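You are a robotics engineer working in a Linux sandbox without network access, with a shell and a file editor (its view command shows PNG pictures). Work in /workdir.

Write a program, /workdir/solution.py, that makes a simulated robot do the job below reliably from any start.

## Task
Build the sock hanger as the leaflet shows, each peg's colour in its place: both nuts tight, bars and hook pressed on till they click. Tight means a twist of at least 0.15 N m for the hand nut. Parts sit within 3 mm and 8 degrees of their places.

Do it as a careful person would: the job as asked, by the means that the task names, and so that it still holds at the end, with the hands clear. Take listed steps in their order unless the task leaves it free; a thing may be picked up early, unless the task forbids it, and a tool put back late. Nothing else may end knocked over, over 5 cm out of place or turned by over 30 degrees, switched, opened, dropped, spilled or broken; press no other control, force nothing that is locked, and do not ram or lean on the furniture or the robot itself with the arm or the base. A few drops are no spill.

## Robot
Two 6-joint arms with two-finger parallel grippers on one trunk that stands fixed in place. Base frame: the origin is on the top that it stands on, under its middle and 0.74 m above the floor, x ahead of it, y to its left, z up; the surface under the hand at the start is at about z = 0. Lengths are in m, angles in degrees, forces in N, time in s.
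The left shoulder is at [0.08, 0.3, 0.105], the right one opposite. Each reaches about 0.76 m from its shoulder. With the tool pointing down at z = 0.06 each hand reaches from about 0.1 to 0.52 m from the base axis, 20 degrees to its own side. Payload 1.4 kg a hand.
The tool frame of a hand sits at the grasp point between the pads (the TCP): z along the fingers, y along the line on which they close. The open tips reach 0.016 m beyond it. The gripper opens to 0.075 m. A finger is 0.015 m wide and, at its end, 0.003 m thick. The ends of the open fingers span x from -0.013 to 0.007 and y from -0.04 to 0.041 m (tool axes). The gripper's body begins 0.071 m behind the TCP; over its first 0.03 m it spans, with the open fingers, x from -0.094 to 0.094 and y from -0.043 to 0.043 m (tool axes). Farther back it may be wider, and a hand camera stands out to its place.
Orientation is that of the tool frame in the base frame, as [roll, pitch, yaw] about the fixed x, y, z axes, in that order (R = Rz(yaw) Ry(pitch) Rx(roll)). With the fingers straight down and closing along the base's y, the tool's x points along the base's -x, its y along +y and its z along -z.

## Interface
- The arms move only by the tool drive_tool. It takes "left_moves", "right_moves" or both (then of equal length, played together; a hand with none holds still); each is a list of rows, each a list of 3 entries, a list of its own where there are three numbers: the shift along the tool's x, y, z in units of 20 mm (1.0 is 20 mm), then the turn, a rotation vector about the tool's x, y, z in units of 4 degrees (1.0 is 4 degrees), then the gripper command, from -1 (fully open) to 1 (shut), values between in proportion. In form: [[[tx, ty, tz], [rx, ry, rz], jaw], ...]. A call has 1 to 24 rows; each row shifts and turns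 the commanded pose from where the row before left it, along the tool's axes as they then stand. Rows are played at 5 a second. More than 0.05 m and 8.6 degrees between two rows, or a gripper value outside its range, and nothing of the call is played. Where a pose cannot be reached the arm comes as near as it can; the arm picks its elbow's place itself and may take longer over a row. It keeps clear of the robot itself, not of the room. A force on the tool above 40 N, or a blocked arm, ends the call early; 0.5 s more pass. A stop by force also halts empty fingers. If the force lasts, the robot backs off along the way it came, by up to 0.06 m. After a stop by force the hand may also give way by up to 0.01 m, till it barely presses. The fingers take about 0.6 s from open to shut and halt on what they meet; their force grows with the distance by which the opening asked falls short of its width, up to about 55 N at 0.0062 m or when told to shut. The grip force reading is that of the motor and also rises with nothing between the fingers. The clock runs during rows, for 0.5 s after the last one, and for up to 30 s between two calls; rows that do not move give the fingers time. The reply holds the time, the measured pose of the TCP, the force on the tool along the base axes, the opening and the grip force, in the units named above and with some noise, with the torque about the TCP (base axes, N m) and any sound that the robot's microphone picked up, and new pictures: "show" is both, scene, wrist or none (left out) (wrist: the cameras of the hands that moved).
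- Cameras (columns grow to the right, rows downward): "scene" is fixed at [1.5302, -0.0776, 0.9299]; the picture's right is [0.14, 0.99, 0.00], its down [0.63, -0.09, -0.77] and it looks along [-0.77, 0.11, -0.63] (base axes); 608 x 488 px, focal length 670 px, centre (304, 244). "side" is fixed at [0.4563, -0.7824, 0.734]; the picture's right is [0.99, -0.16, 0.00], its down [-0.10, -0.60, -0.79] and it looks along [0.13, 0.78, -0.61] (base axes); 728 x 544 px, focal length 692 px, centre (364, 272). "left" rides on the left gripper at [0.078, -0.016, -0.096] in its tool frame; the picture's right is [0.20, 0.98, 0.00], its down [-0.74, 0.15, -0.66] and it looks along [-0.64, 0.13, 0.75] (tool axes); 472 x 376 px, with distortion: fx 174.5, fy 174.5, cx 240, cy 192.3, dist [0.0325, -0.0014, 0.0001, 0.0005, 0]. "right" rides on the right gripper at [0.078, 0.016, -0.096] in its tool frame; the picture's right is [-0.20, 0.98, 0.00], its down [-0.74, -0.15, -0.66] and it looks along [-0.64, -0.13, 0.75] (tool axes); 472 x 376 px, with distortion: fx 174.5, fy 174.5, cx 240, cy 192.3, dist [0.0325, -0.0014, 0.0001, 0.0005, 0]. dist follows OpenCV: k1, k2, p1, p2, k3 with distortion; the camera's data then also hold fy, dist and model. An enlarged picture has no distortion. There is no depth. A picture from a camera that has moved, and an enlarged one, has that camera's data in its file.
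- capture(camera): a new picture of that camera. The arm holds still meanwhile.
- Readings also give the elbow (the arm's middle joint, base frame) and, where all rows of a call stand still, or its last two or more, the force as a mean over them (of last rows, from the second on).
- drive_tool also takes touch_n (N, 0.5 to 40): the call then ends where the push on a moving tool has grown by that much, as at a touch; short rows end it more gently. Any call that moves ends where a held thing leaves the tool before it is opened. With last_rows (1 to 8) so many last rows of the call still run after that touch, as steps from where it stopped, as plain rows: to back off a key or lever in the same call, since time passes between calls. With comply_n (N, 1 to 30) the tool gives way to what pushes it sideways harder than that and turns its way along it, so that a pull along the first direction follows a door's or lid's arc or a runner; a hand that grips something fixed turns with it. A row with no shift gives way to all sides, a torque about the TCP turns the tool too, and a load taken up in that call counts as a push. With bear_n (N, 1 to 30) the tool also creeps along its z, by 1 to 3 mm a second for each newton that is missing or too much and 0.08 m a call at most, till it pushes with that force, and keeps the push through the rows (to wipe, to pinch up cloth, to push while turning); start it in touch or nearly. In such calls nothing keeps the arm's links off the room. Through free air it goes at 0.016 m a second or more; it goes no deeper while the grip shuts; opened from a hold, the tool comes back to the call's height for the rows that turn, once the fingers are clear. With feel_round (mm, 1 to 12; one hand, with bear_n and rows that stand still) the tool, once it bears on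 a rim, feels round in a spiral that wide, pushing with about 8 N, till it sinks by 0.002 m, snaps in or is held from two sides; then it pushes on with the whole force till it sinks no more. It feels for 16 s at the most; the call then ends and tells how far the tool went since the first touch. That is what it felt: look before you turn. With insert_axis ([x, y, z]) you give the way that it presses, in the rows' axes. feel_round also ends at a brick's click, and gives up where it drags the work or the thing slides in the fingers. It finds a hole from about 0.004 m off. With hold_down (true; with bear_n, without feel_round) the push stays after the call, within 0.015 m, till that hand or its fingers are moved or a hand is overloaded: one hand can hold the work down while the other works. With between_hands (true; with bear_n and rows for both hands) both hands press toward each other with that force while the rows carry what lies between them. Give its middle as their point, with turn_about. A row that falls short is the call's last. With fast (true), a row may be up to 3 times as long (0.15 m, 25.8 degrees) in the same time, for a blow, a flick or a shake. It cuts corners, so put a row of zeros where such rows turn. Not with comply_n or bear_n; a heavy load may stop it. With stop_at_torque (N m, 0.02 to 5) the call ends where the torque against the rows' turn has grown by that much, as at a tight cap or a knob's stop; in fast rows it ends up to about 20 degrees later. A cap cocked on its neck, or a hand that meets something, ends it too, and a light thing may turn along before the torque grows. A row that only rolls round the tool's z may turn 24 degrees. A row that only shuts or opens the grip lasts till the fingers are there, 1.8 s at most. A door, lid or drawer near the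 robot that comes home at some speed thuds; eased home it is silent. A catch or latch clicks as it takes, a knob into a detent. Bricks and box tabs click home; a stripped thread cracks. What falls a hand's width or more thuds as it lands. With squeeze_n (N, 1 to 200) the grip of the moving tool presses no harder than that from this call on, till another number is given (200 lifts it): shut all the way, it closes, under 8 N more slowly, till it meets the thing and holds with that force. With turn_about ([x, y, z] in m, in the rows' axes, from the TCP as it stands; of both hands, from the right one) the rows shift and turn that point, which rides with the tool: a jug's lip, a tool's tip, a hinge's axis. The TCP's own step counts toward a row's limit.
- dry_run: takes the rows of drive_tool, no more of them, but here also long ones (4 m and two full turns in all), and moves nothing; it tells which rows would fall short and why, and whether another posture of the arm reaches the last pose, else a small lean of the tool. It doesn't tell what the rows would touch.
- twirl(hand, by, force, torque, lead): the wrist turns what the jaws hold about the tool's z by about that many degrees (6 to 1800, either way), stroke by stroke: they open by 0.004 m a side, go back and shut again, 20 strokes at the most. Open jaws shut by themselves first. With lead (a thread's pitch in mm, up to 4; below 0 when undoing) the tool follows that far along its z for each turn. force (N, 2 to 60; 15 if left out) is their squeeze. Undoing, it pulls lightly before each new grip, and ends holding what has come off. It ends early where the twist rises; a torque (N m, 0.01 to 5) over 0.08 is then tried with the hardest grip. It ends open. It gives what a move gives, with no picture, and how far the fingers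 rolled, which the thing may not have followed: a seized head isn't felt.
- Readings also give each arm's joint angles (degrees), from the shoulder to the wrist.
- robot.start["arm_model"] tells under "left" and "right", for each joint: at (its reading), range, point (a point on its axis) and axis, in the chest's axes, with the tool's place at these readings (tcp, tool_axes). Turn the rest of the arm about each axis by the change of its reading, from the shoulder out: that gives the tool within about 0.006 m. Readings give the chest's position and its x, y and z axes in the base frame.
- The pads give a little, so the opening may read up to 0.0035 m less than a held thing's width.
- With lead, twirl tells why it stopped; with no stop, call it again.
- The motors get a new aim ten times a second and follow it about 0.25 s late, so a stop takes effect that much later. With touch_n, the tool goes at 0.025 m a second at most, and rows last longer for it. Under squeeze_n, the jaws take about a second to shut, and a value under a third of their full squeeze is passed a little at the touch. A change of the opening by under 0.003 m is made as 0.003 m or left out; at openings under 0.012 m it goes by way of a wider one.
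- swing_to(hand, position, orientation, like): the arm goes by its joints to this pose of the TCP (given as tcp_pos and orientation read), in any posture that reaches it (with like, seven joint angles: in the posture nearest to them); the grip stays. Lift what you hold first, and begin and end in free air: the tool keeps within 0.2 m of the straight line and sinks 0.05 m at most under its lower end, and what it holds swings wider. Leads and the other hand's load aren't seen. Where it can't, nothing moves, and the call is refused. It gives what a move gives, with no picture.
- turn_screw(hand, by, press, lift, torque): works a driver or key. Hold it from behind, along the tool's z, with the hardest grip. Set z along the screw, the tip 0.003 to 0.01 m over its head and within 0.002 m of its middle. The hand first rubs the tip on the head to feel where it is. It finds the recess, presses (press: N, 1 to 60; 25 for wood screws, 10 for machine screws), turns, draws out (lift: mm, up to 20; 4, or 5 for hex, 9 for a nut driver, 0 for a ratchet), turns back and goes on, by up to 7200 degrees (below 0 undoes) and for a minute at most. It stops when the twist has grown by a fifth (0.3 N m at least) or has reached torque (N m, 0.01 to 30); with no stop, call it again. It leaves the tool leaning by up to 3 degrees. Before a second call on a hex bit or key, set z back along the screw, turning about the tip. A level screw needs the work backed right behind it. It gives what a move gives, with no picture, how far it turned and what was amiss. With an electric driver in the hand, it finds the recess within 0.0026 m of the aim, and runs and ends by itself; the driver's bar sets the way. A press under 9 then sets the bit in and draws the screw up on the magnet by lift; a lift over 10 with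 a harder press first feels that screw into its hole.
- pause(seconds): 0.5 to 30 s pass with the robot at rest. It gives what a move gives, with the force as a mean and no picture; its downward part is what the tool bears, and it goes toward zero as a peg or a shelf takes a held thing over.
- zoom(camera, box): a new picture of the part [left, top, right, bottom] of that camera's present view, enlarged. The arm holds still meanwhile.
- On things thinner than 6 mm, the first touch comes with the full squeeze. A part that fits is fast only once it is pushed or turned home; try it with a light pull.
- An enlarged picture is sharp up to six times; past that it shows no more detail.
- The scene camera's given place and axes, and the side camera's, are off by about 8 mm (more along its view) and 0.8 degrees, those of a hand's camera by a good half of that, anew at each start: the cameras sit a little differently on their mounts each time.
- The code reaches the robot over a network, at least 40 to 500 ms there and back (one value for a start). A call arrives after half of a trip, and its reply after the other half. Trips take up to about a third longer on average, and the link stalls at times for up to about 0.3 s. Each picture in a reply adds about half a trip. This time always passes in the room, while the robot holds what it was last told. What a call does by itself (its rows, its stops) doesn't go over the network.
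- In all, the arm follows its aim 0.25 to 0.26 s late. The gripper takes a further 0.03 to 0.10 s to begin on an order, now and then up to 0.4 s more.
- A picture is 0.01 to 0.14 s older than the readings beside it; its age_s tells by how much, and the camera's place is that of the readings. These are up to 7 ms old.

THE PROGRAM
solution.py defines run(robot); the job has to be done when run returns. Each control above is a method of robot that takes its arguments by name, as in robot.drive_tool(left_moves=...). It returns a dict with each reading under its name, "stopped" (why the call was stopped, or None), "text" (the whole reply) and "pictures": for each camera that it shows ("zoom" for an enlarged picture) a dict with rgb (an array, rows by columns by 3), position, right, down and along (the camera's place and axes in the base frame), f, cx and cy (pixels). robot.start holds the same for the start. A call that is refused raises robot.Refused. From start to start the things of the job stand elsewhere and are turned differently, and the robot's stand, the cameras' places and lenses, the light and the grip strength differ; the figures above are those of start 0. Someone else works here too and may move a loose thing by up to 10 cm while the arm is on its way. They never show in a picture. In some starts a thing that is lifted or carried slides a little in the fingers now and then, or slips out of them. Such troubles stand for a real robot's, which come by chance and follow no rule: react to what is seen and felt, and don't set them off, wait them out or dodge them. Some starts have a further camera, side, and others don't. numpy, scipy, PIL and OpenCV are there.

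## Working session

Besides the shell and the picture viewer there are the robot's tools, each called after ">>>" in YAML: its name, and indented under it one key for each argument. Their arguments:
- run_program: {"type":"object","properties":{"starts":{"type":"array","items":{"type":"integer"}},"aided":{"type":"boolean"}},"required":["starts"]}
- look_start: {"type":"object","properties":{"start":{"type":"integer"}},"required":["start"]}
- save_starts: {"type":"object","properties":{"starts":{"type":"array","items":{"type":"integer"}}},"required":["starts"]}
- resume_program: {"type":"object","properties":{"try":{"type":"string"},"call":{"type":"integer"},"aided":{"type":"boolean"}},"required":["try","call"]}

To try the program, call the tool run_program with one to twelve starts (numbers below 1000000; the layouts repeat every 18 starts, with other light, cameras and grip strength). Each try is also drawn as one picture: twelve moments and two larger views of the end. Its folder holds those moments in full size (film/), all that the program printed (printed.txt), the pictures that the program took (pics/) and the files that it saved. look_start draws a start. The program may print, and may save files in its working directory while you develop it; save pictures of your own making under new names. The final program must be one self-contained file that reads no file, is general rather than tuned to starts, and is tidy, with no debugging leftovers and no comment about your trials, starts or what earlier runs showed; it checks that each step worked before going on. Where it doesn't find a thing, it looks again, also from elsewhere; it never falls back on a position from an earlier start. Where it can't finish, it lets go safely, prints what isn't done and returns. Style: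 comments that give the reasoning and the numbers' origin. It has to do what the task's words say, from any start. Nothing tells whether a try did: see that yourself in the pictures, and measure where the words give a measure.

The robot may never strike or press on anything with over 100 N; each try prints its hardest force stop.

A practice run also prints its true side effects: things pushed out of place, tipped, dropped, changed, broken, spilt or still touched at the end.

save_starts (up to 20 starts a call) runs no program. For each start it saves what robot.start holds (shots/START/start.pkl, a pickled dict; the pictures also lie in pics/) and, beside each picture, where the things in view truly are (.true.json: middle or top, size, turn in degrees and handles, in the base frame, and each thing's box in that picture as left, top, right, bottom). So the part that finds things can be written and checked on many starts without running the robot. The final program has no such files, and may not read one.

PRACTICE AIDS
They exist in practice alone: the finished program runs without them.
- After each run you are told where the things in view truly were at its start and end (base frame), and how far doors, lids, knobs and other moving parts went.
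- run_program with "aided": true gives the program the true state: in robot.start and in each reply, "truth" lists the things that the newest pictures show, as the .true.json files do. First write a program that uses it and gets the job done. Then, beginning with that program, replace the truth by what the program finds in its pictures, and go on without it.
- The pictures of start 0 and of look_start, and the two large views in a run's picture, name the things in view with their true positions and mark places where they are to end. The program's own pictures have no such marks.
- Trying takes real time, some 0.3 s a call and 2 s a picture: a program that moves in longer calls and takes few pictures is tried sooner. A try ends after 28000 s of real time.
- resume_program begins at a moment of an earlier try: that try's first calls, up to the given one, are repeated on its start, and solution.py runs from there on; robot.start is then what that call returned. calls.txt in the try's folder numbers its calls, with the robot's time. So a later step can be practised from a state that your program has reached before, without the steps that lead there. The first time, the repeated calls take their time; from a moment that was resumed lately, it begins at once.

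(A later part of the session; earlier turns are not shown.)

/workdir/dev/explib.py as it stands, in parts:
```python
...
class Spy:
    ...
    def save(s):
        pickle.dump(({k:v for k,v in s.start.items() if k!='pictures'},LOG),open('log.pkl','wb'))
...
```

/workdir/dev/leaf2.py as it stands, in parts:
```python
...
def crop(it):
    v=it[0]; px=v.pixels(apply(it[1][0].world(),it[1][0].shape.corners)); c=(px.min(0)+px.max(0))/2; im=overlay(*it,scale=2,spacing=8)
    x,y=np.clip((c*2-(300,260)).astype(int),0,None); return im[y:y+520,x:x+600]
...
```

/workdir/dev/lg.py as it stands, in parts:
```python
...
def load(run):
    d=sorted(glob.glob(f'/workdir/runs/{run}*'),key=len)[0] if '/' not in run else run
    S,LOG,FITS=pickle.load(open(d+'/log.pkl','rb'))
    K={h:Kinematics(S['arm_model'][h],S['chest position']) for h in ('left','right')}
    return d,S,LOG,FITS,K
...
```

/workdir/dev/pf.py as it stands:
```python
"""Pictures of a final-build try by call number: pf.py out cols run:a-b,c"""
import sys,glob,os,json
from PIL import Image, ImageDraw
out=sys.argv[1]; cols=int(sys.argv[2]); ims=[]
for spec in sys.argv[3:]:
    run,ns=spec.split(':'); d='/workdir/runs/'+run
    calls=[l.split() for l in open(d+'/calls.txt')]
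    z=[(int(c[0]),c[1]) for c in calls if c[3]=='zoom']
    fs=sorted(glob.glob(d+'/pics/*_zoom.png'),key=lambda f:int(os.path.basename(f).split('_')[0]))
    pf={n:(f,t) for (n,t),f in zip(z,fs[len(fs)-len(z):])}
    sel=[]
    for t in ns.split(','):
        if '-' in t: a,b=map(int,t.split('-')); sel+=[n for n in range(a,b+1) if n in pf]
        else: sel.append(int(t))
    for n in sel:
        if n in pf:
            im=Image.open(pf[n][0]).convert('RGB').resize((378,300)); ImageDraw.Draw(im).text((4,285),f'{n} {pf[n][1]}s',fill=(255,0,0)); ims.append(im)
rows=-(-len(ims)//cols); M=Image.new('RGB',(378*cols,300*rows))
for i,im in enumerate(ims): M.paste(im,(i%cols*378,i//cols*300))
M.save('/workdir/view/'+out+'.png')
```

View /workdir/view/m99.png

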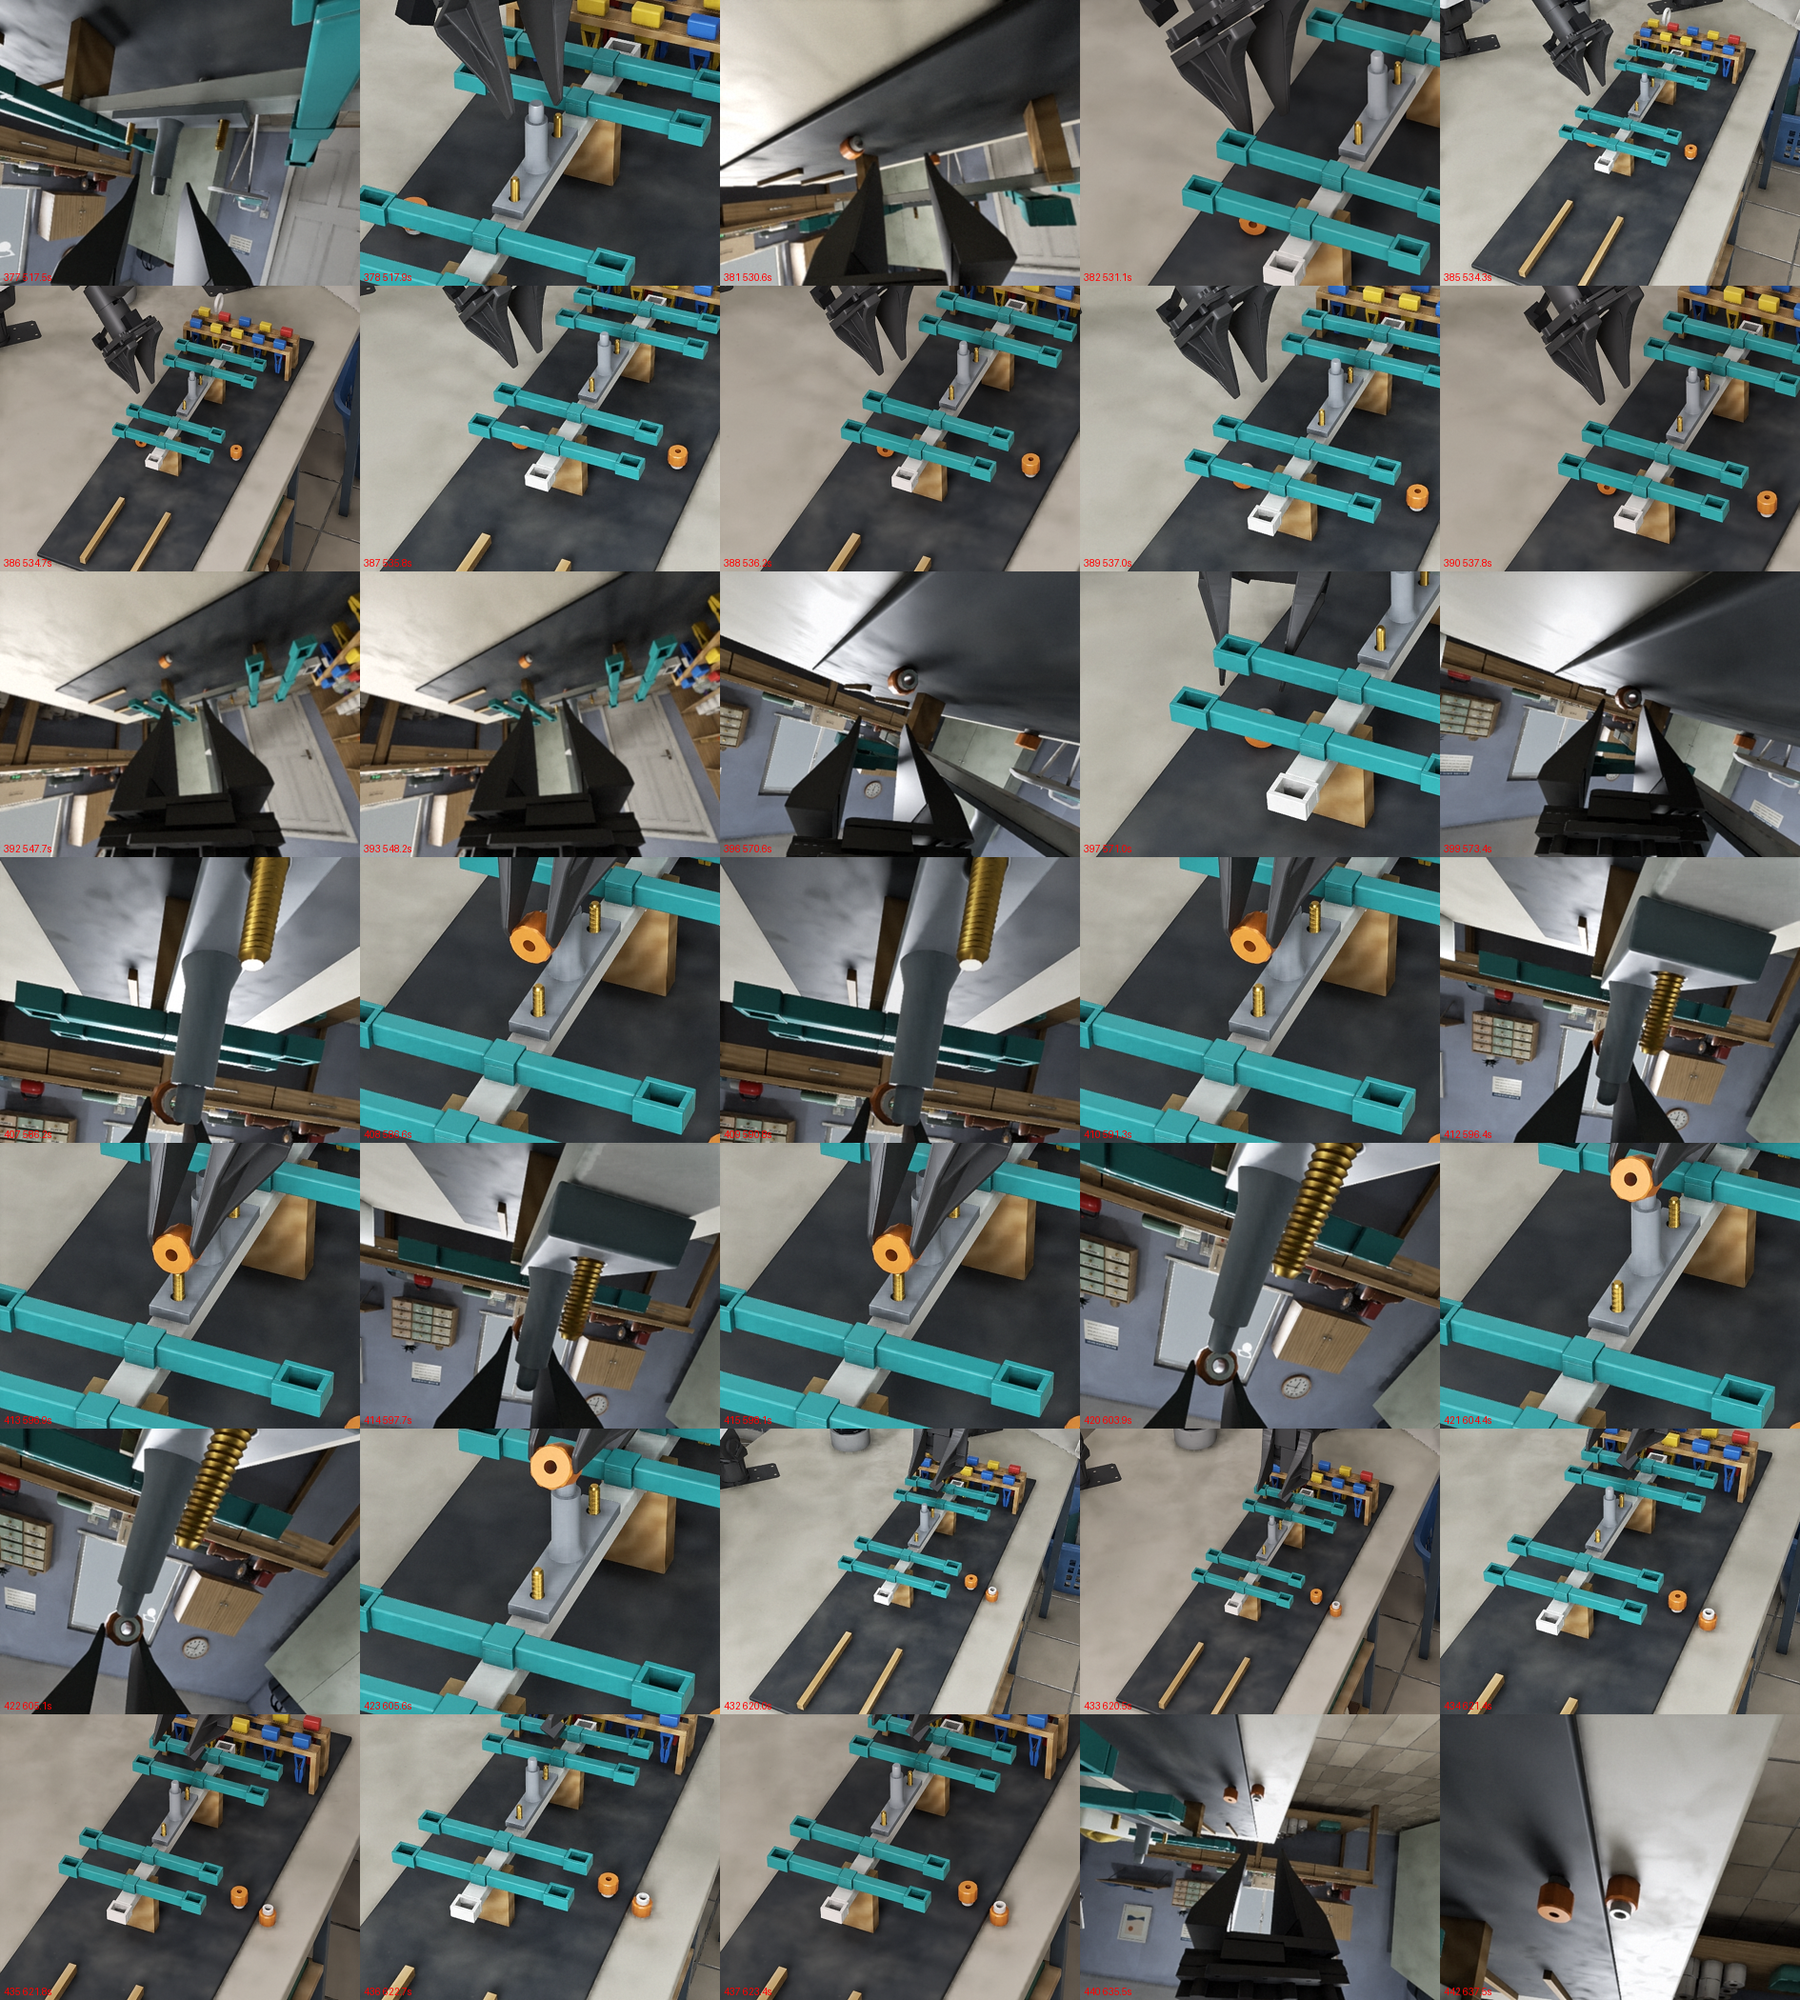

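```bash
cd /workdir; awk '$2>130 && $2<492' runs/058_start111/calls.txt | awk '{t=substr($4,1,1); printf "%s:%d%s ", $1,$2,t}' ; echo; cat src/75_finding.py
```

```text
59:131d 60:133d 61:133z 62:133z 63:136d 64:136z 65:136z 66:139d 67:141d 68:142s 69:144d 70:146d 71:147z 72:147z 73:147z 74:155d 75:156d 76:157z 77:157z 78:159d 79:159z 80:161s 81:163d 82:164d 83:165d 84:169d 85:169z 86:170z 87:172d 88:173d 89:174d 90:175z 91:175z 92:180d 93:185d 94:185z 95:186z 96:191d 97:192z 98:192z 99:196d 100:196z 101:196z 102:198d 103:199z 104:200s 105:201s 106:202s 107:204d 108:205d 109:206d 110:211d 111:211z 112:212z 113:212z 114:214s 115:214z 116:215z 117:217s 118:217z 119:217z 120:219d 121:220d 122:221z 123:221z 124:226d 125:227z 126:227z 127:229d 128:229z 129:230s 130:233d 131:234d 132:235d 133:239d 134:240z 135:240z 136:240z 137:242s 138:243z 139:243z 140:244s 141:245z 142:245z 143:247d 144:248d 145:249z 146:249z 147:254d 148:254z 149:255z 150:257d 151:257z 152:258s 153:261d 154:262d 155:263d 156:267d 157:267z 158:267z 159:268z 160:269s 161:270z 162:270z 163:272s 164:272z 165:272z 166:274s 167:274z 168:274z 169:276s 170:276z 171:277z 172:278s 173:278z 174:279z 175:280s 176:280z 177:281z 178:281z 179:287s 180:288s 181:288z 182:288z 183:289z 184:290d 185:292d 186:292z 187:293z 188:297d 189:298p 190:299z 191:299z 192:301d 193:302p 194:303z 195:304s 196:306d 197:307d 198:308d 199:311d 200:311z 201:312z 202:312z 203:314s 204:314z 205:315z 206:316s 207:316z 208:317z 209:318s 210:319z 211:319z 212:320s 213:321z 214:321z 215:322s 216:323z 217:323z 218:325s 219:325z 220:325z 221:326z 222:327s 223:328z 224:328z 225:329z 226:330s 227:330z 228:331z 229:331z 230:333d 231:334d 232:335z 233:335z 234:338d 235:340p 236:340z 237:341z 238:343d 239:344p 240:344z 241:346s 242:348d 243:350d 244:355d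 245:356z 246:356z 247:358d 248:359z 249:360s 250:362d 251:364d 252:365s 253:366s 254:367s 255:368s 256:369s 257:370s 258:371s 259:372s 260:373s 261:374s 262:376s 263:377s 264:378s 265:379s 266:380s 267:381s 268:382s 269:383s 270:384s 271:385s 272:386s 273:387s 274:389s 275:390s 276:391s 277:392s 278:393s 279:394s 280:395s 281:396s 282:397d 283:398d 284:399d 285:401d 286:402d 287:403d 288:403z 289:404z 290:406p 291:406z 292:407z 293:407z 294:408z 295:414d 296:416d 297:416z 298:417z 299:419d 300:419z 301:420s 302:423d 303:424d 304:425s 305:426s 306:427s 307:428s 308:429s 309:430s 310:431s 311:433s 312:434s 313:435s 314:436s 315:437s 316:438s 317:439s 318:440s 319:441s 320:442d 321:443d 322:445d 323:445z 324:446z 325:448p 326:448z 327:449z 328:452d 329:452z 330:453z 331:455d 332:455z 333:456s 334:459d 335:460d 336:461s 337:463s 338:464s 339:465s 340:466s 341:467s 342:468s 343:469s 344:470s 345:471s 346:472s 347:473d 348:474d 349:476d 350:476z 351:476z 352:477z 353:478z 354:485d 355:489d 356:490z 357:490z 


# ---------------------------------------------------------------- finding things

def paint_distance(features, paint):
    """How unlike a paint each colour is, in standard deviations. Shade and sheen change the
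    brightness and the saturation much, but the hue hardly at all."""
    nominal = PAINT_FEATURES[paint]
    vivid = np.linalg.norm(nominal[..., 1:], axis=-1)
    hue, off = unit(nominal[..., 1:]), features - nominal * (1, 0.8, 0.8)
    along = np.sum(off[..., 1:] * hue, -1)
    across = np.linalg.norm(off[..., 1:] - along[..., None] * hue, axis=-1)
    return np.sqrt((off[..., 0] / (0.11 + 0.28 * vivid)) ** 2 + (along / (0.05 + 0.18 * vivid)) ** 2 + (across / 0.05) ** 2)


class Clues:
    """A view at a third of its size, beside what the known things would look like in it."""

    def __init__(self, view, known=()):
        self.view, self.features = view, view.features(1.0)[1::3, 1::3]
        grid = np.stack(np.meshgrid(*(np.arange(1, size, 3) for size in view.size)), -1)
        self.rays = view.rays(grid.reshape(-1, 2))
        self.depth, self.paint = np.full(grid.shape[:2], np.inf), np.full(grid.shape[:2], -1)
        self.explain(list(known) + view.shades)
        mat = self.paint == PAINTS.index('mat')
        if mat.mean() > 0.02:  # the mat is a neutral grey, so it shows the camera's colour cast
            cast = np.median(self.features[mat] - PAINT_FEATURES[self.paint[mat]], 0)
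            self.features = self.features - cast * np.float32([0, 1, 1])

    def explain(self, bodies):
        depth, paint = (hit.reshape(self.depth.shape) for hit in first_hits(bodies, self.view.eye.world()[:3, 3], self.rays))
        self.paint, self.depth = np.where(depth < self.depth, paint, self.paint), np.minimum(depth, self.depth)

    def seek(self, paint):
        """Rates each pixel, from -1 to 1, for showing this paint rather than what is known to be there."""
        paint = PAINTS.index(paint)
        known = np.where(self.paint < 0, 2.5, np.minimum(paint_distance(self.features, self.paint), 3))
        for ground in ('mat', 'table'):  # these shine, so they are compared with themselves, as a whole and nearby
            mask = self.paint == PAINTS.index(ground)
            if mask.any():
                blur = self.view.f / 3 * 0.02 / np.median(self.depth[mask])
                near = cv2.GaussianBlur(np.dstack([self.features, mask]) * mask[..., None], (0, 0), blur)[mask]
                usual = np.array(np.broadcast_arrays(np.median(self.features[mask], 0), near[:, :3] / near[:, 3:]))
                known[mask] = np.minimum(np.linalg.norm(self.features[mask] - usual, axis=2).min(0) / 0.07, 3)
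        self.rating = np.clip(np.maximum(known, 1.2) - np.maximum(paint_distance(self.features, paint), 1.2), -0.4, 1)
        alike = cv2.dilate((self.paint == paint).astype(np.uint8), np.ones((3, 3))) > 0
        self.rating[alike] = np.minimum(self.rating[alike], 0)
        wide = cv2.GaussianBlur(self.rating, (0, 0), self.view.f / 3 * 0.025 / np.median(self.depth[self.paint >= 0]))
        self.rating -= np.clip(2 * wide - 0.3, 0, np.maximum(self.rating, 0))  # no part is as big as a table or an arm
        # Seen at a glance of under 20 degrees, the mat glares and things show only their shaded sides.
        self.rating *= np.clip(-5 * self.rays[:, 2] - 1.3, 0.1, 1).reshape(self.rating.shape).astype(np.float32)

    def rate(self, points):
        """The rating at each point, or 0 where it can't be seen."""
        local = apply(inv(self.view.eye.world()), points).astype(np.float32)
        at = np.floor((self.view.centre + 0.5 + self.view.f * local[..., :2] / np.maximum(local[..., 2:], 0.01)) / 3).astype(int)
        inside = np.all((at >= 0) & (at < self.rating.shape[::-1]), -1)
        column, row = np.moveaxis(at * inside[..., None], -1, 0)
        return self.rating[row, column] * (inside & (np.linalg.norm(local, axis=-1) < self.depth[row, column] + 4 * MM))


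def merits(clues, Ts, points, weights=1.0):
    """How well the views agree with a thing's points, for each of a batch of its poses."""
    out = []
    for batch in np.array_split(Ts, len(Ts) // 4000 + 1):
        placed = points @ batch[:, :3, :3].transpose(0, 2, 1) + batch[:, None, :3, 3]
        out.append(sum(clue.rate(placed) for clue in clues))
    return np.mean(np.concatenate(out) * weights, 1)


def likeness(clues, Ts, name):
    """The merits of poses of a part. Its lit side tells most: in the shade, grey is as dark as the mat."""
    points, normals = CORES[name]
    lit = np.clip(Ts[:, 2, :3] @ normals.T + 0.25, 0, 1)
    return merits(clues, Ts, points, lit / lit.mean(1, keepdims=True))


def apart(places, merit, distance, most):
    """Indices of the best places, no two of them close together."""
    picks, left = [], np.argsort(-merit)
    while len(left) and len(picks) < most:
        picks.append(left[0])
        left = left[np.linalg.norm(places[left] - places[left[0]], axis=1) > distance]
    return picks


def core_points(shape, count=120):
    """Points just under the surface of a shape, and the way out from each."""
    points = np.random.default_rng(0).uniform(shape.low, shape.high, (40000, 3))
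    points = points[np.abs(shape.gap(points) + 1.2 * MM) < 0.7 * MM][:count]
    return points, unit(shape.gap(points[:, None] + 2.5 * MM * np.eye(3)) - shape.gap(points[:, None] - 2.5 * MM * np.eye(3)))


def patch(x, y, counts):
    """Points (m) of a grid over a level oblong (mm), and points 15 mm outside its rim."""
    xs, ys = (np.linspace(low + 15, high - 15, count) for (low, high), count in zip((x, y), counts))
    inside = [(a, b, 0) for a in xs for b in ys]
    outside = [(a, b, 0) for a in xs for b in (y[0] - 15, y[1] + 15)] + [(a, b, 0) for a in (x[0] - 15, x[1] + 15) for b in ys]
    return np.array(inside + outside) * MM, np.r_[np.ones(len(inside)), -np.ones(len(outside))]


def bar_marks():
    """Patches on each long face of a bar, at the hub and at the eyes: the face's normal, nine points of the
    patch and then six on the shank beside it, and whether the patch is a hole."""
    for normal, y in itertools.product(turns(1, np.arange(4) * 90 * DEG)[:, :, 2], (-BAR_EYE, 0, BAR_EYE)):
        flank, across = abs(normal[0]) > 0.5, np.cross(normal, (0, 1, 0))
        depth, shank = ((9.85 if y else 8.5), 6.45) if flank else (BEAM / 2, BEAM / 2)
        rows = [(depth, y + k * (4 if y else 2)) for k in (-1, 0, 1)]
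        rows += [(shank, 0.72 * y + k * (3 if y else 16)) for k in (-1, 1)]
        points = [out * normal + (0, along, BEAM / 2) + k * across for out, along in rows for k in (-2, 0, 2)]
        yield normal, np.array(points) * MM, not flank and (y != 0 or normal[2] < 0)


BAR_MARKS = list(bar_marks())
PAGE = LEAFLET_BOARD @ pose(rot_z(math.pi) @ rot_x(90 * DEG))  # x to the reader's right, y up the page
SEATS = {'spine': [shift(z=SPINE_TOP * MM)],
         **dict.fromkeys(COLOURS, [shift(x * MM, k * RACK_PITCH * MM, RACK_TOP * MM) for x in RACK_ROWS for k in range(-2, 3)])}
# The leaflet's list of parts, with the plainest to see first.
KIT_LIST = ['spine'] + 4 * ['blue'] + 4 * ['yellow'] + 2 * ['red'] + 4 * ['bar'] + 2 * ['nut'] + ['hook', 'post']
RESTS = np.array([np.eye(3), rot_x(math.pi), rot_x(90 * DEG), rot_x(-90 * DEG), rot_y(90 * DEG), rot_y(-90 * DEG)])
CELL = 3 * MM  # the grid over the tray and the table round it, on which loose parts are sought
CELLS = np.stack(np.meshgrid(np.arange(-0.5, 0.47, CELL), np.arange(-0.36, 0.19, CELL), [0.0], indexing='ij'), -1)[:, :, 0]
ON_MAT = np.all(np.abs(CELLS[..., :2]) < (0.37, 0.128), -1)
MAT_MIDST = (0.365, 0.122)  # half its size, less some 5 mm
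UNKNOWN_SHAPE = Shape([box(about(0, 740), about(0, 255), (0, SPINE_TOP + STUD_HEIGHT), 'clear', lines='none')])
# The table's back corners are hardly in view and hold other things, such as a 9 cm tub. The arms keep above them.
CORNERS_SHAPE = Shape([box(x, (-700, -335), (0, 100), 'clear', lines='none') for x in ((-800, -470), (170, 600))])
# Postures with the hand off the tray and over the bare table, against which the black fingers show well.
ASIDE = {'left': [np.array([swing, -20, 95, 72, 0, 0]) * DEG for swing in (60, 40)],
         'right': [np.array([-40, -25, 75, pitch, yaw, 0]) * DEG for pitch, yaw in ((76, 0), (60, -15), (60, 15))]}
ACROSS = np.array([-8, -25, 70, 76, 32, 100]) * DEG  # the left hand then overlooks the space between the arms, from 0.4 m up
CORES = {name: core_points(SHAPES[name]) for name in KIT_LIST}
# The eyes (mm, on the spine) of the outer bars, the inner bars and the spine: the order of the leaflet's steps.
EYES = [[(x, BAR_EYE), (x, -BAR_EYE), (-x, BAR_EYE), (-x, -BAR_EYE)] for x in TENONS[::-1]] + [[(SPINE_EYE, 0), (-SPINE_EYE, 0)]]
PLAN_MIDDLE, PLAN_SCALE = np.array([100.8, 44.6]), 0.364  # the leaflet's view from above, measured on its page (mm)
PART_PAINTS = {'spine': 'white', 'bar': 'teal', 'nut': 'orange', 'post': 'grey', 'hook': 'white', **{c: c for c in COLOURS}}


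def spine_doubt(part=None):
    """The spine has little play in its cradle, but the weight of one peg rolls it by up to 6 degrees."""
    if part is not None and part.name in COLOURS:
        return spread((0.5, 0.7, 0.7), (2.5, 0.15, 0.1))
    return spread((0.5, 0.3, 0.4), (0.4, 0.15, 0.1))


class Finder(Cell):
    def named(self, name, parent):
        return [thing for thing in self.things if thing.name == name and thing.parent is parent]

    # --- looking

    def sight(self, camera, part):
        """How many points of a part's outline a fixed camera would show, enlarged."""
        width, height = 6 * camera.size
        picture = {'rgb': np.broadcast_to(0, (height, width, 3)), 'f': 6 * camera.f, 'cx': width / 2, 'cy': height / 2}
        return Outline(View(picture, camera.frame), part, self.scene(), 6).plain.sum()

    def look(self, arm, region, free=(), witness=None, cameras=1, pressed=False, attempts=4):
        """Fits the hand and the free things to its camera's view of a region, and to the views of
        the fixed cameras that show most of the `witness`: the one lacks depth, the others detail."""
        fixed = [] if witness is None else sorted(self.fixed, key=lambda camera: -self.sight(camera, witness))[:cameras]
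        steady = [] if pressed else self.kit()
        bodies = [thing for thing in self.things if thing in steady or set(thing.chain()) & set(free)]
        shots = [(camera, np.r_[region, apply(witness.world(), witness.shape.corners)]) for camera in fixed]
        return self.fit([(arm.camera, region)] + shots, list(free), bodies, attempts)

    def lookout(self, arm, point, earlier=()):
        """A pose of the hand, well clear of things, from which its camera sees a point past the
        fingers; if it can be, from another side than from the `earlier` places."""
        outward = math.atan2(*(point - arm.kin.base)[1::-1])
        best, others = (-math.inf, None), [body for body in self.scene() if body not in arm.bodies()]
        for turn, tilt, distance in itertools.product((0, -30, 30, -60, 60), (0, 15, 30, 45, 60), (0.25, 0.33, 0.42, 0.55)):
            rot = pointing(outward + turn * DEG, tilt * DEG)
            sight = rot @ rot_y(-17 * DEG)[:, 2]  # the middle of what the hand leaves free of the picture
            place = point - distance * sight
            T = pose(rot, place - rot @ arm.camera.frame.T[:3, 3])
            joints = arm.joints(T)[None]
            if arm.kin.margin(joints) < 8 * DEG:
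                continue
            hidden = first_hits(others, place, unit(cube(point, 0.015) - place))[0] < distance - 0.04
            again = sum(max(0, sight @ unit(point - other)) ** 12 for other in earlier)
            merit = -8 * distance - abs(turn) / 100 - 4 * hidden.mean() - 4 * again
            if merit > best[0] and self.gaps(arm, joints, 0.03, self.other(arm).bodies(), reach=0.04).min() > 0.035:
                best = (merit, T)
        return best

    # --- the tray and the leaflet

    def standing_places(self, clues, face, size, counts, most):
        """The likeliest poses of a big thing that stands on the table within the arms' reach and
        turns an oblong face to the camera."""
        points, weights = patch(*size, counts)
        points, clues = apply(face, points), [clues]
        grid = np.meshgrid(np.arange(0.1, 0.8, 0.03), np.arange(-0.6, 0.7, 0.03), np.arange(0, 360, 8) * DEG)
< truncated lines 196-274 >
...m(unlike[second]) > sum(unlike[best]) + 3 else None

    # --- the parts

    def relief(self):
        """The height of what a part could lie on, over the cells of the tray's surroundings:
        once for all known things, and once without the high ones, under which a part can roll."""
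        above = apply(self.tray.T, 100 * UP)
        rays = unit(apply(self.tray.T, CELLS.reshape(-1, 3)) - above)
        top = np.maximum(above[2] + rays[:, 2] * first_hits(self.things, above, rays)[0], 0).reshape(CELLS.shape[:2])
        return np.array([top, np.where(top > 0.04, MAT_TOP * MM, top)])

    def guesses(self, name, clues, area, rests):
        """Likely poses of a loose part in an area of the cells. Poses are drawn at random round the
        spots where the views agree on its colour, let down on what lies there, and the fittest breed."""
        shape, relief, to_tray, out = SHAPES[name], self.relief(), inv(self.tray.T), []

        def dropped(Ts, layer):
            skin = apply(to_tray, SKINS[name] @ Ts[:, :3, :3].transpose(0, 2, 1) + Ts[:, None, :3, 3])
            cell = np.clip(np.rint((skin - CELLS[0, 0])[..., :2] / CELL).astype(int), 0, np.array(CELLS.shape[:2]) - 1)
            Ts[:, 2, 3] += np.max(relief[layer, cell[..., 0], cell[..., 1]] - skin[..., 2], 1) + shape.r.max()
            return Ts

        def drawn(seed, count):
            rot = turns(2, self.random.uniform(0, 2 * math.pi, count)) @ self.random.choice(rests, count)
            at_seed = np.einsum('nij,nj->ni', rot, self.random.choice(CORES[name][0], count))
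            return dropped(poses(rot, spots[seed] - at_seed + self.random.normal(0, 3 * MM, (count, 3))), layers[seed])

        heights = np.arange(6 * MM, max(shape.high[2] - shape.low[2], 0.02), 0.01)
        some = area & np.all(np.indices(area.shape) % 2, 0)
        spots = CELLS[some] + UP * (relief[:, None, some, None] + heights[:, None, None])
        layers, spots = np.repeat((0, 1), spots[0].size // 3), apply(self.tray.T, spots.reshape(-1, 3))
        merit = merits(clues, poses(np.eye(3), spots), cube(np.zeros(3), 3 * MM)[[0, 3, 5, 6]]) + 0.01 * layers
        seeds = apart(spots, merit, 0.02, 30)
        promise = np.array([likeness(clues, drawn(seed, 250), name).max() for seed in seeds])
        for seed in np.array(seeds)[apart(spots[seeds], promise, max(0.025, 0.5 * shape.radius), 5)]:
            Ts = drawn(seed, 1500)
            for size in 0.7 ** np.arange(6):
                best = Ts[np.argsort(-likeness(clues, Ts, name))[:40]]
                steps = self.random.normal(0, size * 4 * MM, (8, 40, 3))
                rot = turns(2, 2 * steps[..., 2] / shape.radius) @ best[:, :3, :3]
                young = poses(rot, best[:, :3, 3] + (best[:, :3, :3] - rot) @ shape.middle + steps)
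                Ts = np.r_[best, dropped(young.reshape(-1, 4, 4), layers[seed])]
                if size > 0.6:
                    out += list(Ts[apart(Ts[:, :3, :3].reshape(-1, 9), likeness(clues, Ts, name), 1.5, 3)[1:]])
            out.append(Ts[np.argmax(likeness(clues, Ts, name))])
        return np.reshape(out, (-1, 4, 4))

    def proof(self, part, clues):
        """Fits a part to the views' edges, and rates it by these and by its colour."""
        fit = Fit([clue.view for clue in clues], [part], self.things + self.stand + [part], [part]).solve()
        return fit.rating() + 0.3 * min(1.0, likeness(clues, part.T[None], part.name)[0])

    def likeliest(self, name, clues, near=np.zeros(3), reach=math.inf, enough=0.85, seats=(), fallen=True):
        """The rating and pose of the part of this kind that the views show best among what is not yet known.
        A true pose rates about 1 and a false one about 0.5. Of poses that fit about as well, the plainest
        wins: in a seat, upright, level, askew."""
        for clue in clues:
            clue.seek(PART_PAINTS[name])
        part, found = Frame(np.eye(4), spread(0.4, 0.5), None, SHAPES[name], name), [(0.0, None)]
        seats = np.array(list(seats) + [self.tray.T @ seat for seat in SEATS.get(name, ())])
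        if len(seats):
            part.T = seat = seats[np.argmax(likeness(clues, seats, name))]
            rating = self.proof(part, clues)
            found.append((rating + 0.15 * (rating > 0.65), seat))
        around = np.linalg.norm(apply(self.tray.T, CELLS)[..., :2] - near[:2], axis=2) < reach
        turn = 3 * MM / part.shape.radius / DEG
        for area, upright in itertools.product((around & ON_MAT, around & ~ON_MAT), (True, False)[:1 + fallen]):
            if area.sum() < 20 or best_of(found)[0] > enough:
                continue
            Ts, level = self.guesses(name, clues, area, RESTS[:1] if upright else RESTS[1:]), []
            for part.T in Ts[np.argsort(-likeness(clues, Ts, name))[:10]]:
                axes = block_diag(part.T[:3, :3], part.T[:3, :3])
                part.cov = axes.T @ standing(2.5, turn) @ axes
                level.append((self.proof(part, clues) + 0.06 + 0.06 * upright, part.T))
            found += level
            part.cov = spread(2.5, 1.5 * turn)
            for _, part.T in sorted(level, key=lambda entry: -entry[0])[:4 * (best_of(found)[0] < enough)]:
                found.append((self.proof(part, clues), part.T))
        say('locate', name, round(best_of(found)[0], 2), None if len(found) == 1 else pose_step(self.tray.world(), best_of(found)[1]) * MMD)
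        return best_of(found)

    def hole_merit(self, bar, view):
        """How well a view bears out a bar's holes, which differ from the faces round them by 0.2 or more."""
        merit, T, eye = 0.0, bar.world(), view.eye.world()[:3, 3]
        others = [body for body in self.scene() + view.shades if body is not bar]
        for normal, points, holed in BAR_MARKS:
            sight, pixels = apply(T, points) - eye, view.pixels(apply(T, points))
            facing = -unit(sight[4]) @ T[:3, :3] @ normal
            inside = facing > 0.3 and np.all((pixels > 0) & (pixels < view.size))
            if inside and np.all(first_hits(others, eye, unit(sight))[0] > np.linalg.norm(sight, axis=1)):
                seen = view.colours(apply(T, points), 0.9)
                contrast = np.median(np.linalg.norm(seen[:9] - np.median(seen[9:], 0), axis=1))
                merit += facing * min(contrast / 0.11 - 1, 1) * (1 if holed else -1)
        return merit

    def tell_roll(self, bar, views):
        """A bar's outline is much the same on whichever face it lies; its eyes and its socket tell which is up."""
        first, middle, found = bar.T, shift(z=BEAM / 2 * MM), []
        views = views + [self.snap(camera, apply(bar.world(), bar.shape.corners)) for camera in self.fixed]
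        for quarter in range(4):
            bar.T, bar.cov = first @ middle @ pose(rot_y(quarter * 90 * DEG)) @ inv(middle), spread(1.5, (0.7, 3, 0.7))
            edges = Fit(views, [bar], self.scene() + [bar], [bar]).solve().rating()
            merit = sum(self.hole_merit(bar, view) for view in views) + 6 * edges
            found.append((merit, bar.T) if quarter else (merit + 0.5 * (lean_of(first) < DEG), first))
        say('roll', np.array([merit for merit, _ in found]))
        bar.T = best_of(found)[1]

    def locate(self, name, clues, least, **limits):
        """Adds a part of this kind to the known things, if the views show one well enough."""
        rating, T = self.likeliest(name, clues, **limits)
        if rating < least:
            return None
        part = self.add(name, inv(self.tray.T) @ T, self.tray)
        for clue in clues:
            clue.explain([part])
        return part

    def keepsake(self, view):
        """Clues from a view, which stay true when the arms move on."""
        view.eye = Frame(view.eye.world())
        view.shades = [Frame(body.world(), shape=body.shape) for arm in self.arms for body in arm.bodies()]
        return Clues(view, self.things + self.stand)

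    def fixed_clues(self, regions, free=()):
        """Views of some regions by each fixed camera, which the known things in them calibrate."""
        clues = []
        for camera in self.fixed:
            fit = self.fit([(camera, region) for region in regions], list(free), self.kit())
            self.keep(fit)
            clues += [self.keepsake(view) for view in fit.views]
        return clues

    def hand_clues(self, arms, point, size, earlier=()):
        """Takes a hand to where it overlooks a point; what it sees of known things also calibrates it."""
        places = [clue.view.eye.T[:3, 3] for clue in earlier]
        _, T, arm = best_of([(*self.lookout(arm, point, places), arm) for arm in arms])
        if T is None:
            return []
        try:
            self.rest(self.other(arm))
            self.travel(arm, T, 0.03)
        except Trouble as trouble:
            trouble.report()
            return []
        fit = self.fit([(arm.camera, None), (arm.camera, cube(point, (size, size, 0.04)))], [], self.kit())
        self.keep(fit)
        return [self.keepsake(fit.views[1])]

    def place_cameras(self):
        """Finds the tray, and brings the fixed cameras into one frame with it."""
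        seen = {camera: self.find_tray(camera) for camera in self.fixed}
        seen = {camera: result for camera, result in seen.items() if result}
        if seen:
            self.fixed = list(seen)
            self.tray = self.add('tray', seen[self.fixed[0]][0])
        for camera, (tray, eye) in seen.items():
            camera.frame.T, camera.frame.cov = self.tray.T @ inv(tray) @ eye, spread((3, 3, 8), 0.3)
        return bool(seen)

    def stand_aside(self, arm):
        arm.slide(shift(0, -0.01 * (arm.side == 'right'), 0.035) @ arm.hand.T)
        for posture in ASIDE[arm.side]:
            self.travel(arm, posture)
            if self.find_mount(arm):
                return
        raise Trouble(f'the {arm.side} camera does not show its fingers')

    def survey(self):
        """Finds everything, and calibrates the hand cameras and the left arm on the way."""
        left, right = self.arms
        for posture in (left.joints(shift(z=0.04) @ left.hand.T), self.HOME['left'], None):
            if self.place_cameras():
                break
            if posture is None:
                raise Trouble('the tray is not to be seen')
            self.travel(left, posture)
        seen = self.find_leaflet(self.fixed, 0.75)
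        self.pin_to_robot()

        # Till the parts are found, the arms keep out of the whole space that they could fill.
        self.stand.append(Frame(np.eye(4), None, self.tray, UNKNOWN_SHAPE))
        self.stand_aside(left)
        if not seen and not self.find_leaflet(self.fixed, 0.75):
            if not self.find_leaflet(self.look_across(), 0.55):
                raise Trouble('the leaflet is not to be seen')
            self.travel(left, ASIDE['left'][0])
        self.stand_aside(right)
        self.stand.insert(0, Frame(self.tray.T.copy(), shape=CORNERS_SHAPE, name='corners'))

        # Parts in the holders show well from afar; the others are sought from ever more sides. A nut looks
        # much the same standing or lying, so a part is taken to have fallen over only if nothing else fits.
        clues = self.fixed_clues([apply(self.tray.T, cube((x, 0, 0.05), (0.2, 0.14, 0.05))) for x in (-0.2, 0.2)])
        missing = [name for name in KIT_LIST if name not in SEATS or not self.locate(name, clues, 0.85, reach=0)]
        for least, spots in ((0.85, (-0.3, 0.05)), (0.85, (-0.33,)), (0.82, (-0.1, -0.3)), (0.78, (0.2, -0.33))):
            for x in spots if missing else ():
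                clues += self.hand_clues([left], apply(self.tray.T, (x, 0, 0.04)), 0.13, clues)
            missing = [name for name in missing if not self.locate(name, clues, least, fallen=least < 0.8)]
        self.stand.pop()
        if missing:
            raise Trouble('not found: ' + ', '.join(missing))
        self.spine = self.named('spine', self.tray)[0]

    def seek(self, part, seats):
        """Looks for a lost part in ever wider circles round where it last was."""
        clues, last = [], part.world()[:3, 3] * (1, 1, 0) + 0.05 * UP
        for least, size in ((0.85, 0.14), (0.75, 0.14), (0.7, 0.25), (0.62, 0.45)):
            limits = dict(near=last, reach=1.4 * size, enough=1.1)
            self.spine.cov = spine_doubt(part)
            clues += self.fixed_clues([cube(last, (size, size, 0.05))], [self.spine])
            rating, T = self.likeliest(part.name, clues, seats=[base.world() @ T for base, T in seats], **limits)
            spot = (apply(T, part.shape.middle), part.shape.radius + 0.04) if rating > 0.65 else (last, size)
            clues += self.hand_clues(self.arms, *spot, clues)
            rating, T = self.likeliest(part.name, clues, seats=[base.world() @ T for base, T in seats], **limits)
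            if rating > least:
                part.T, part.parent = inv(self.tray.T) @ T, self.tray
                mounted = any(np.allclose(T, base.world() @ seat) for base, seat in seats if base is self.spine)
                if part.name == 'bar' and not mounted:
                    self.tell_roll(part, [clue.view for clue in clues])
                skin = apply(part.T, SKINS[part.name])  # a fit can sink it into the ground, where no finger could follow
                ground = MAT_TOP * MM * np.all(np.abs(skin[:, :2]) < MAT_MIDST, 1)
                part.T[2, 3] += max(0.0, np.max(ground - skin[:, 2]))
                return True
        return False

    def strays(self, things, region):
        """Those of the things that the fixed cameras don't show where they are thought to be."""
        views, out = [self.snap(camera, region) for camera in self.fixed], []
        for thing in things:
            thing.cov = spread(1.5, 1.5)
            fit = Fit(views, [thing], self.scene(), [thing]).solve()
            fit.undo()
            out += [] if fit.shows(thing, 0.45) else [thing]
        say('strays', [thing.name for thing in out])
        return out

    def refind(self, part, seats):
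        """Finds a part that has slipped or been moved, which may be in one of the seats (a base and a pose
        on it each), and then any loose neighbour that is no longer where it was."""
        self.things.remove(part)
        self.refit_tray()
        loose = [thing for thing in self.things if thing.parent is self.tray and thing is not self.spine]
        strays = self.strays(loose, cube(part.world()[:3, 3] * (1, 1, 0.4), (0.16, 0.16, 0.05)))
        self.things = [thing for thing in self.things if thing not in strays]
        self.missed = [thing for thing in [part] + strays if thing.parent is not ROOM]
        found = self.seek(part, seats)
        self.things.append(part)
        for thing in strays:
            self.seek(thing, [(thing.parent, thing.T)])
            self.things.append(thing)
        self.missed = []
        if not found:
            raise Trouble(f'the {part} is not to be found')
```

```bash
cd /workdir; python3 - <<'EOF'
import glob,os,json,numpy as np
from PIL import Image, ImageDraw
d='/workdir/runs/058_start111'
calls=[l.split() for l in open(d+'/calls.txt')]
z=[(int(c[0]),c[1]) for c in calls if c[3]=='zoom']
fs=sorted(glob.glob(d+'/pics/*_zoom.png'),key=lambda f:int(os.path.basename(f).split('_')[0]))
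pf={n:(f,t) for (n,t),f in zip(z,fs[len(fs)-len(z):])}
c,s=np.cos(-np.pi/4),np.sin(-np.pi/4)
P=np.array([0.5165+c*0.03-s*-0.09,-0.0075+s*0.03+c*-0.09,0.02])
ims=[]
for n,(f,t) in pf.items():
    if n<80 or n>380: continue
    j=json.load(open(f[:-4]+'.json'))
    v=P-np.array(j['position']); x,y,w=v@j['right'],v@j['down'],v@j['along']
    if w<0.02: continue
    u,vv=j['cx']+j['f']*x/w,j['cy']+j['f']*y/w
    im=Image.open(f).convert('RGB')
    if not(0<u<im.size[0] and 0<vv<im.size[1]): continue
    h=j['f']*0.09/w
    k=im.crop((int(u-h),int(vv-h),int(u+h),int(vv+h))).resize((150,150)); ImageDraw.Draw(k).text((2,2),f'{n} {t}',fill=(255,0,0)); ims.append(k)
cols=10; M=Image.new('RGB',(150*cols,150*(-(-len(ims)//cols))))
for i,im in enumerate(ims): M.paste(im,(i%cols*150,i//cols*150))
M.save('view/m100.png'); print(len(ims))
EOF
```

```text
49
```

View /workdir/view/m100.png

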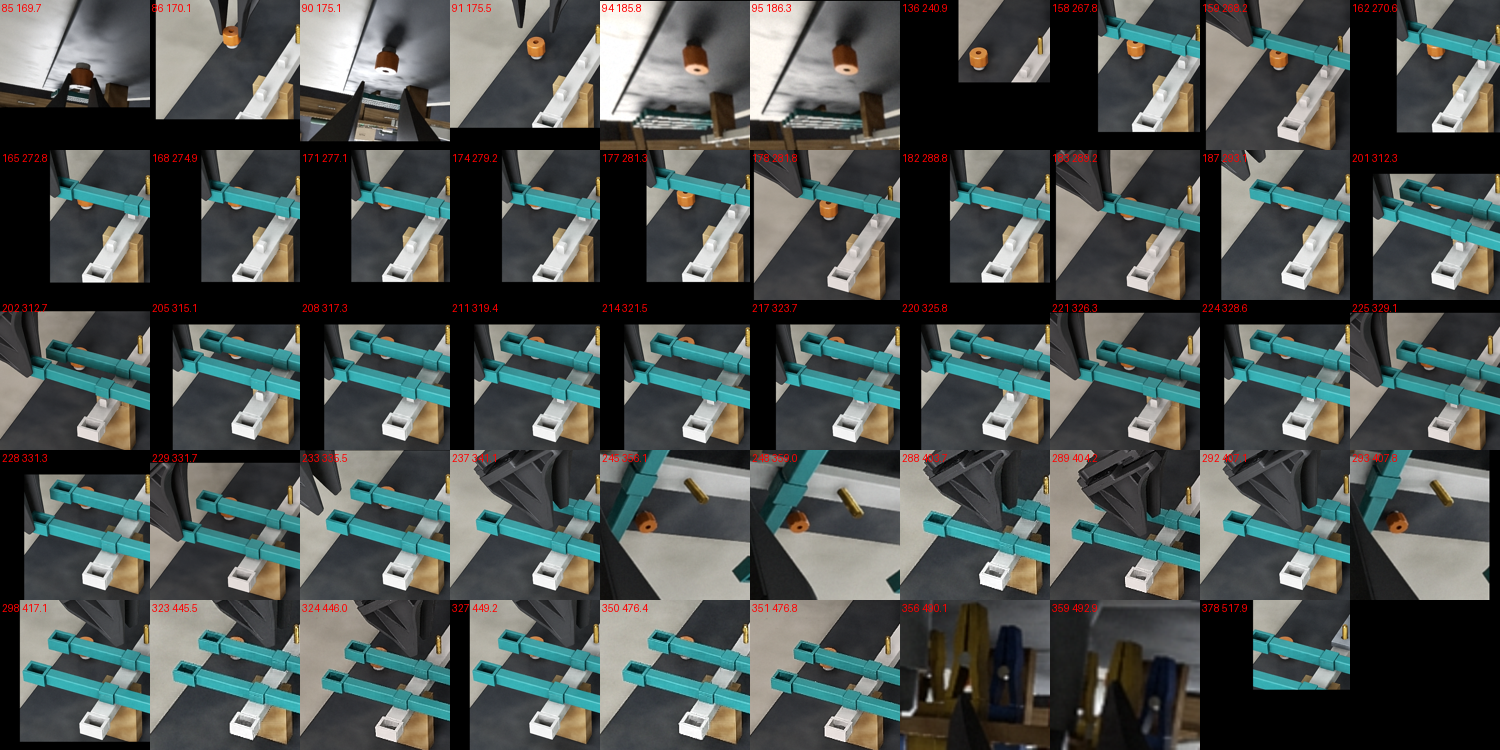

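```bash
cd /workdir; python3 dev/pf.py m101 4 058_start111:350-382
```

```text
(no output)
```

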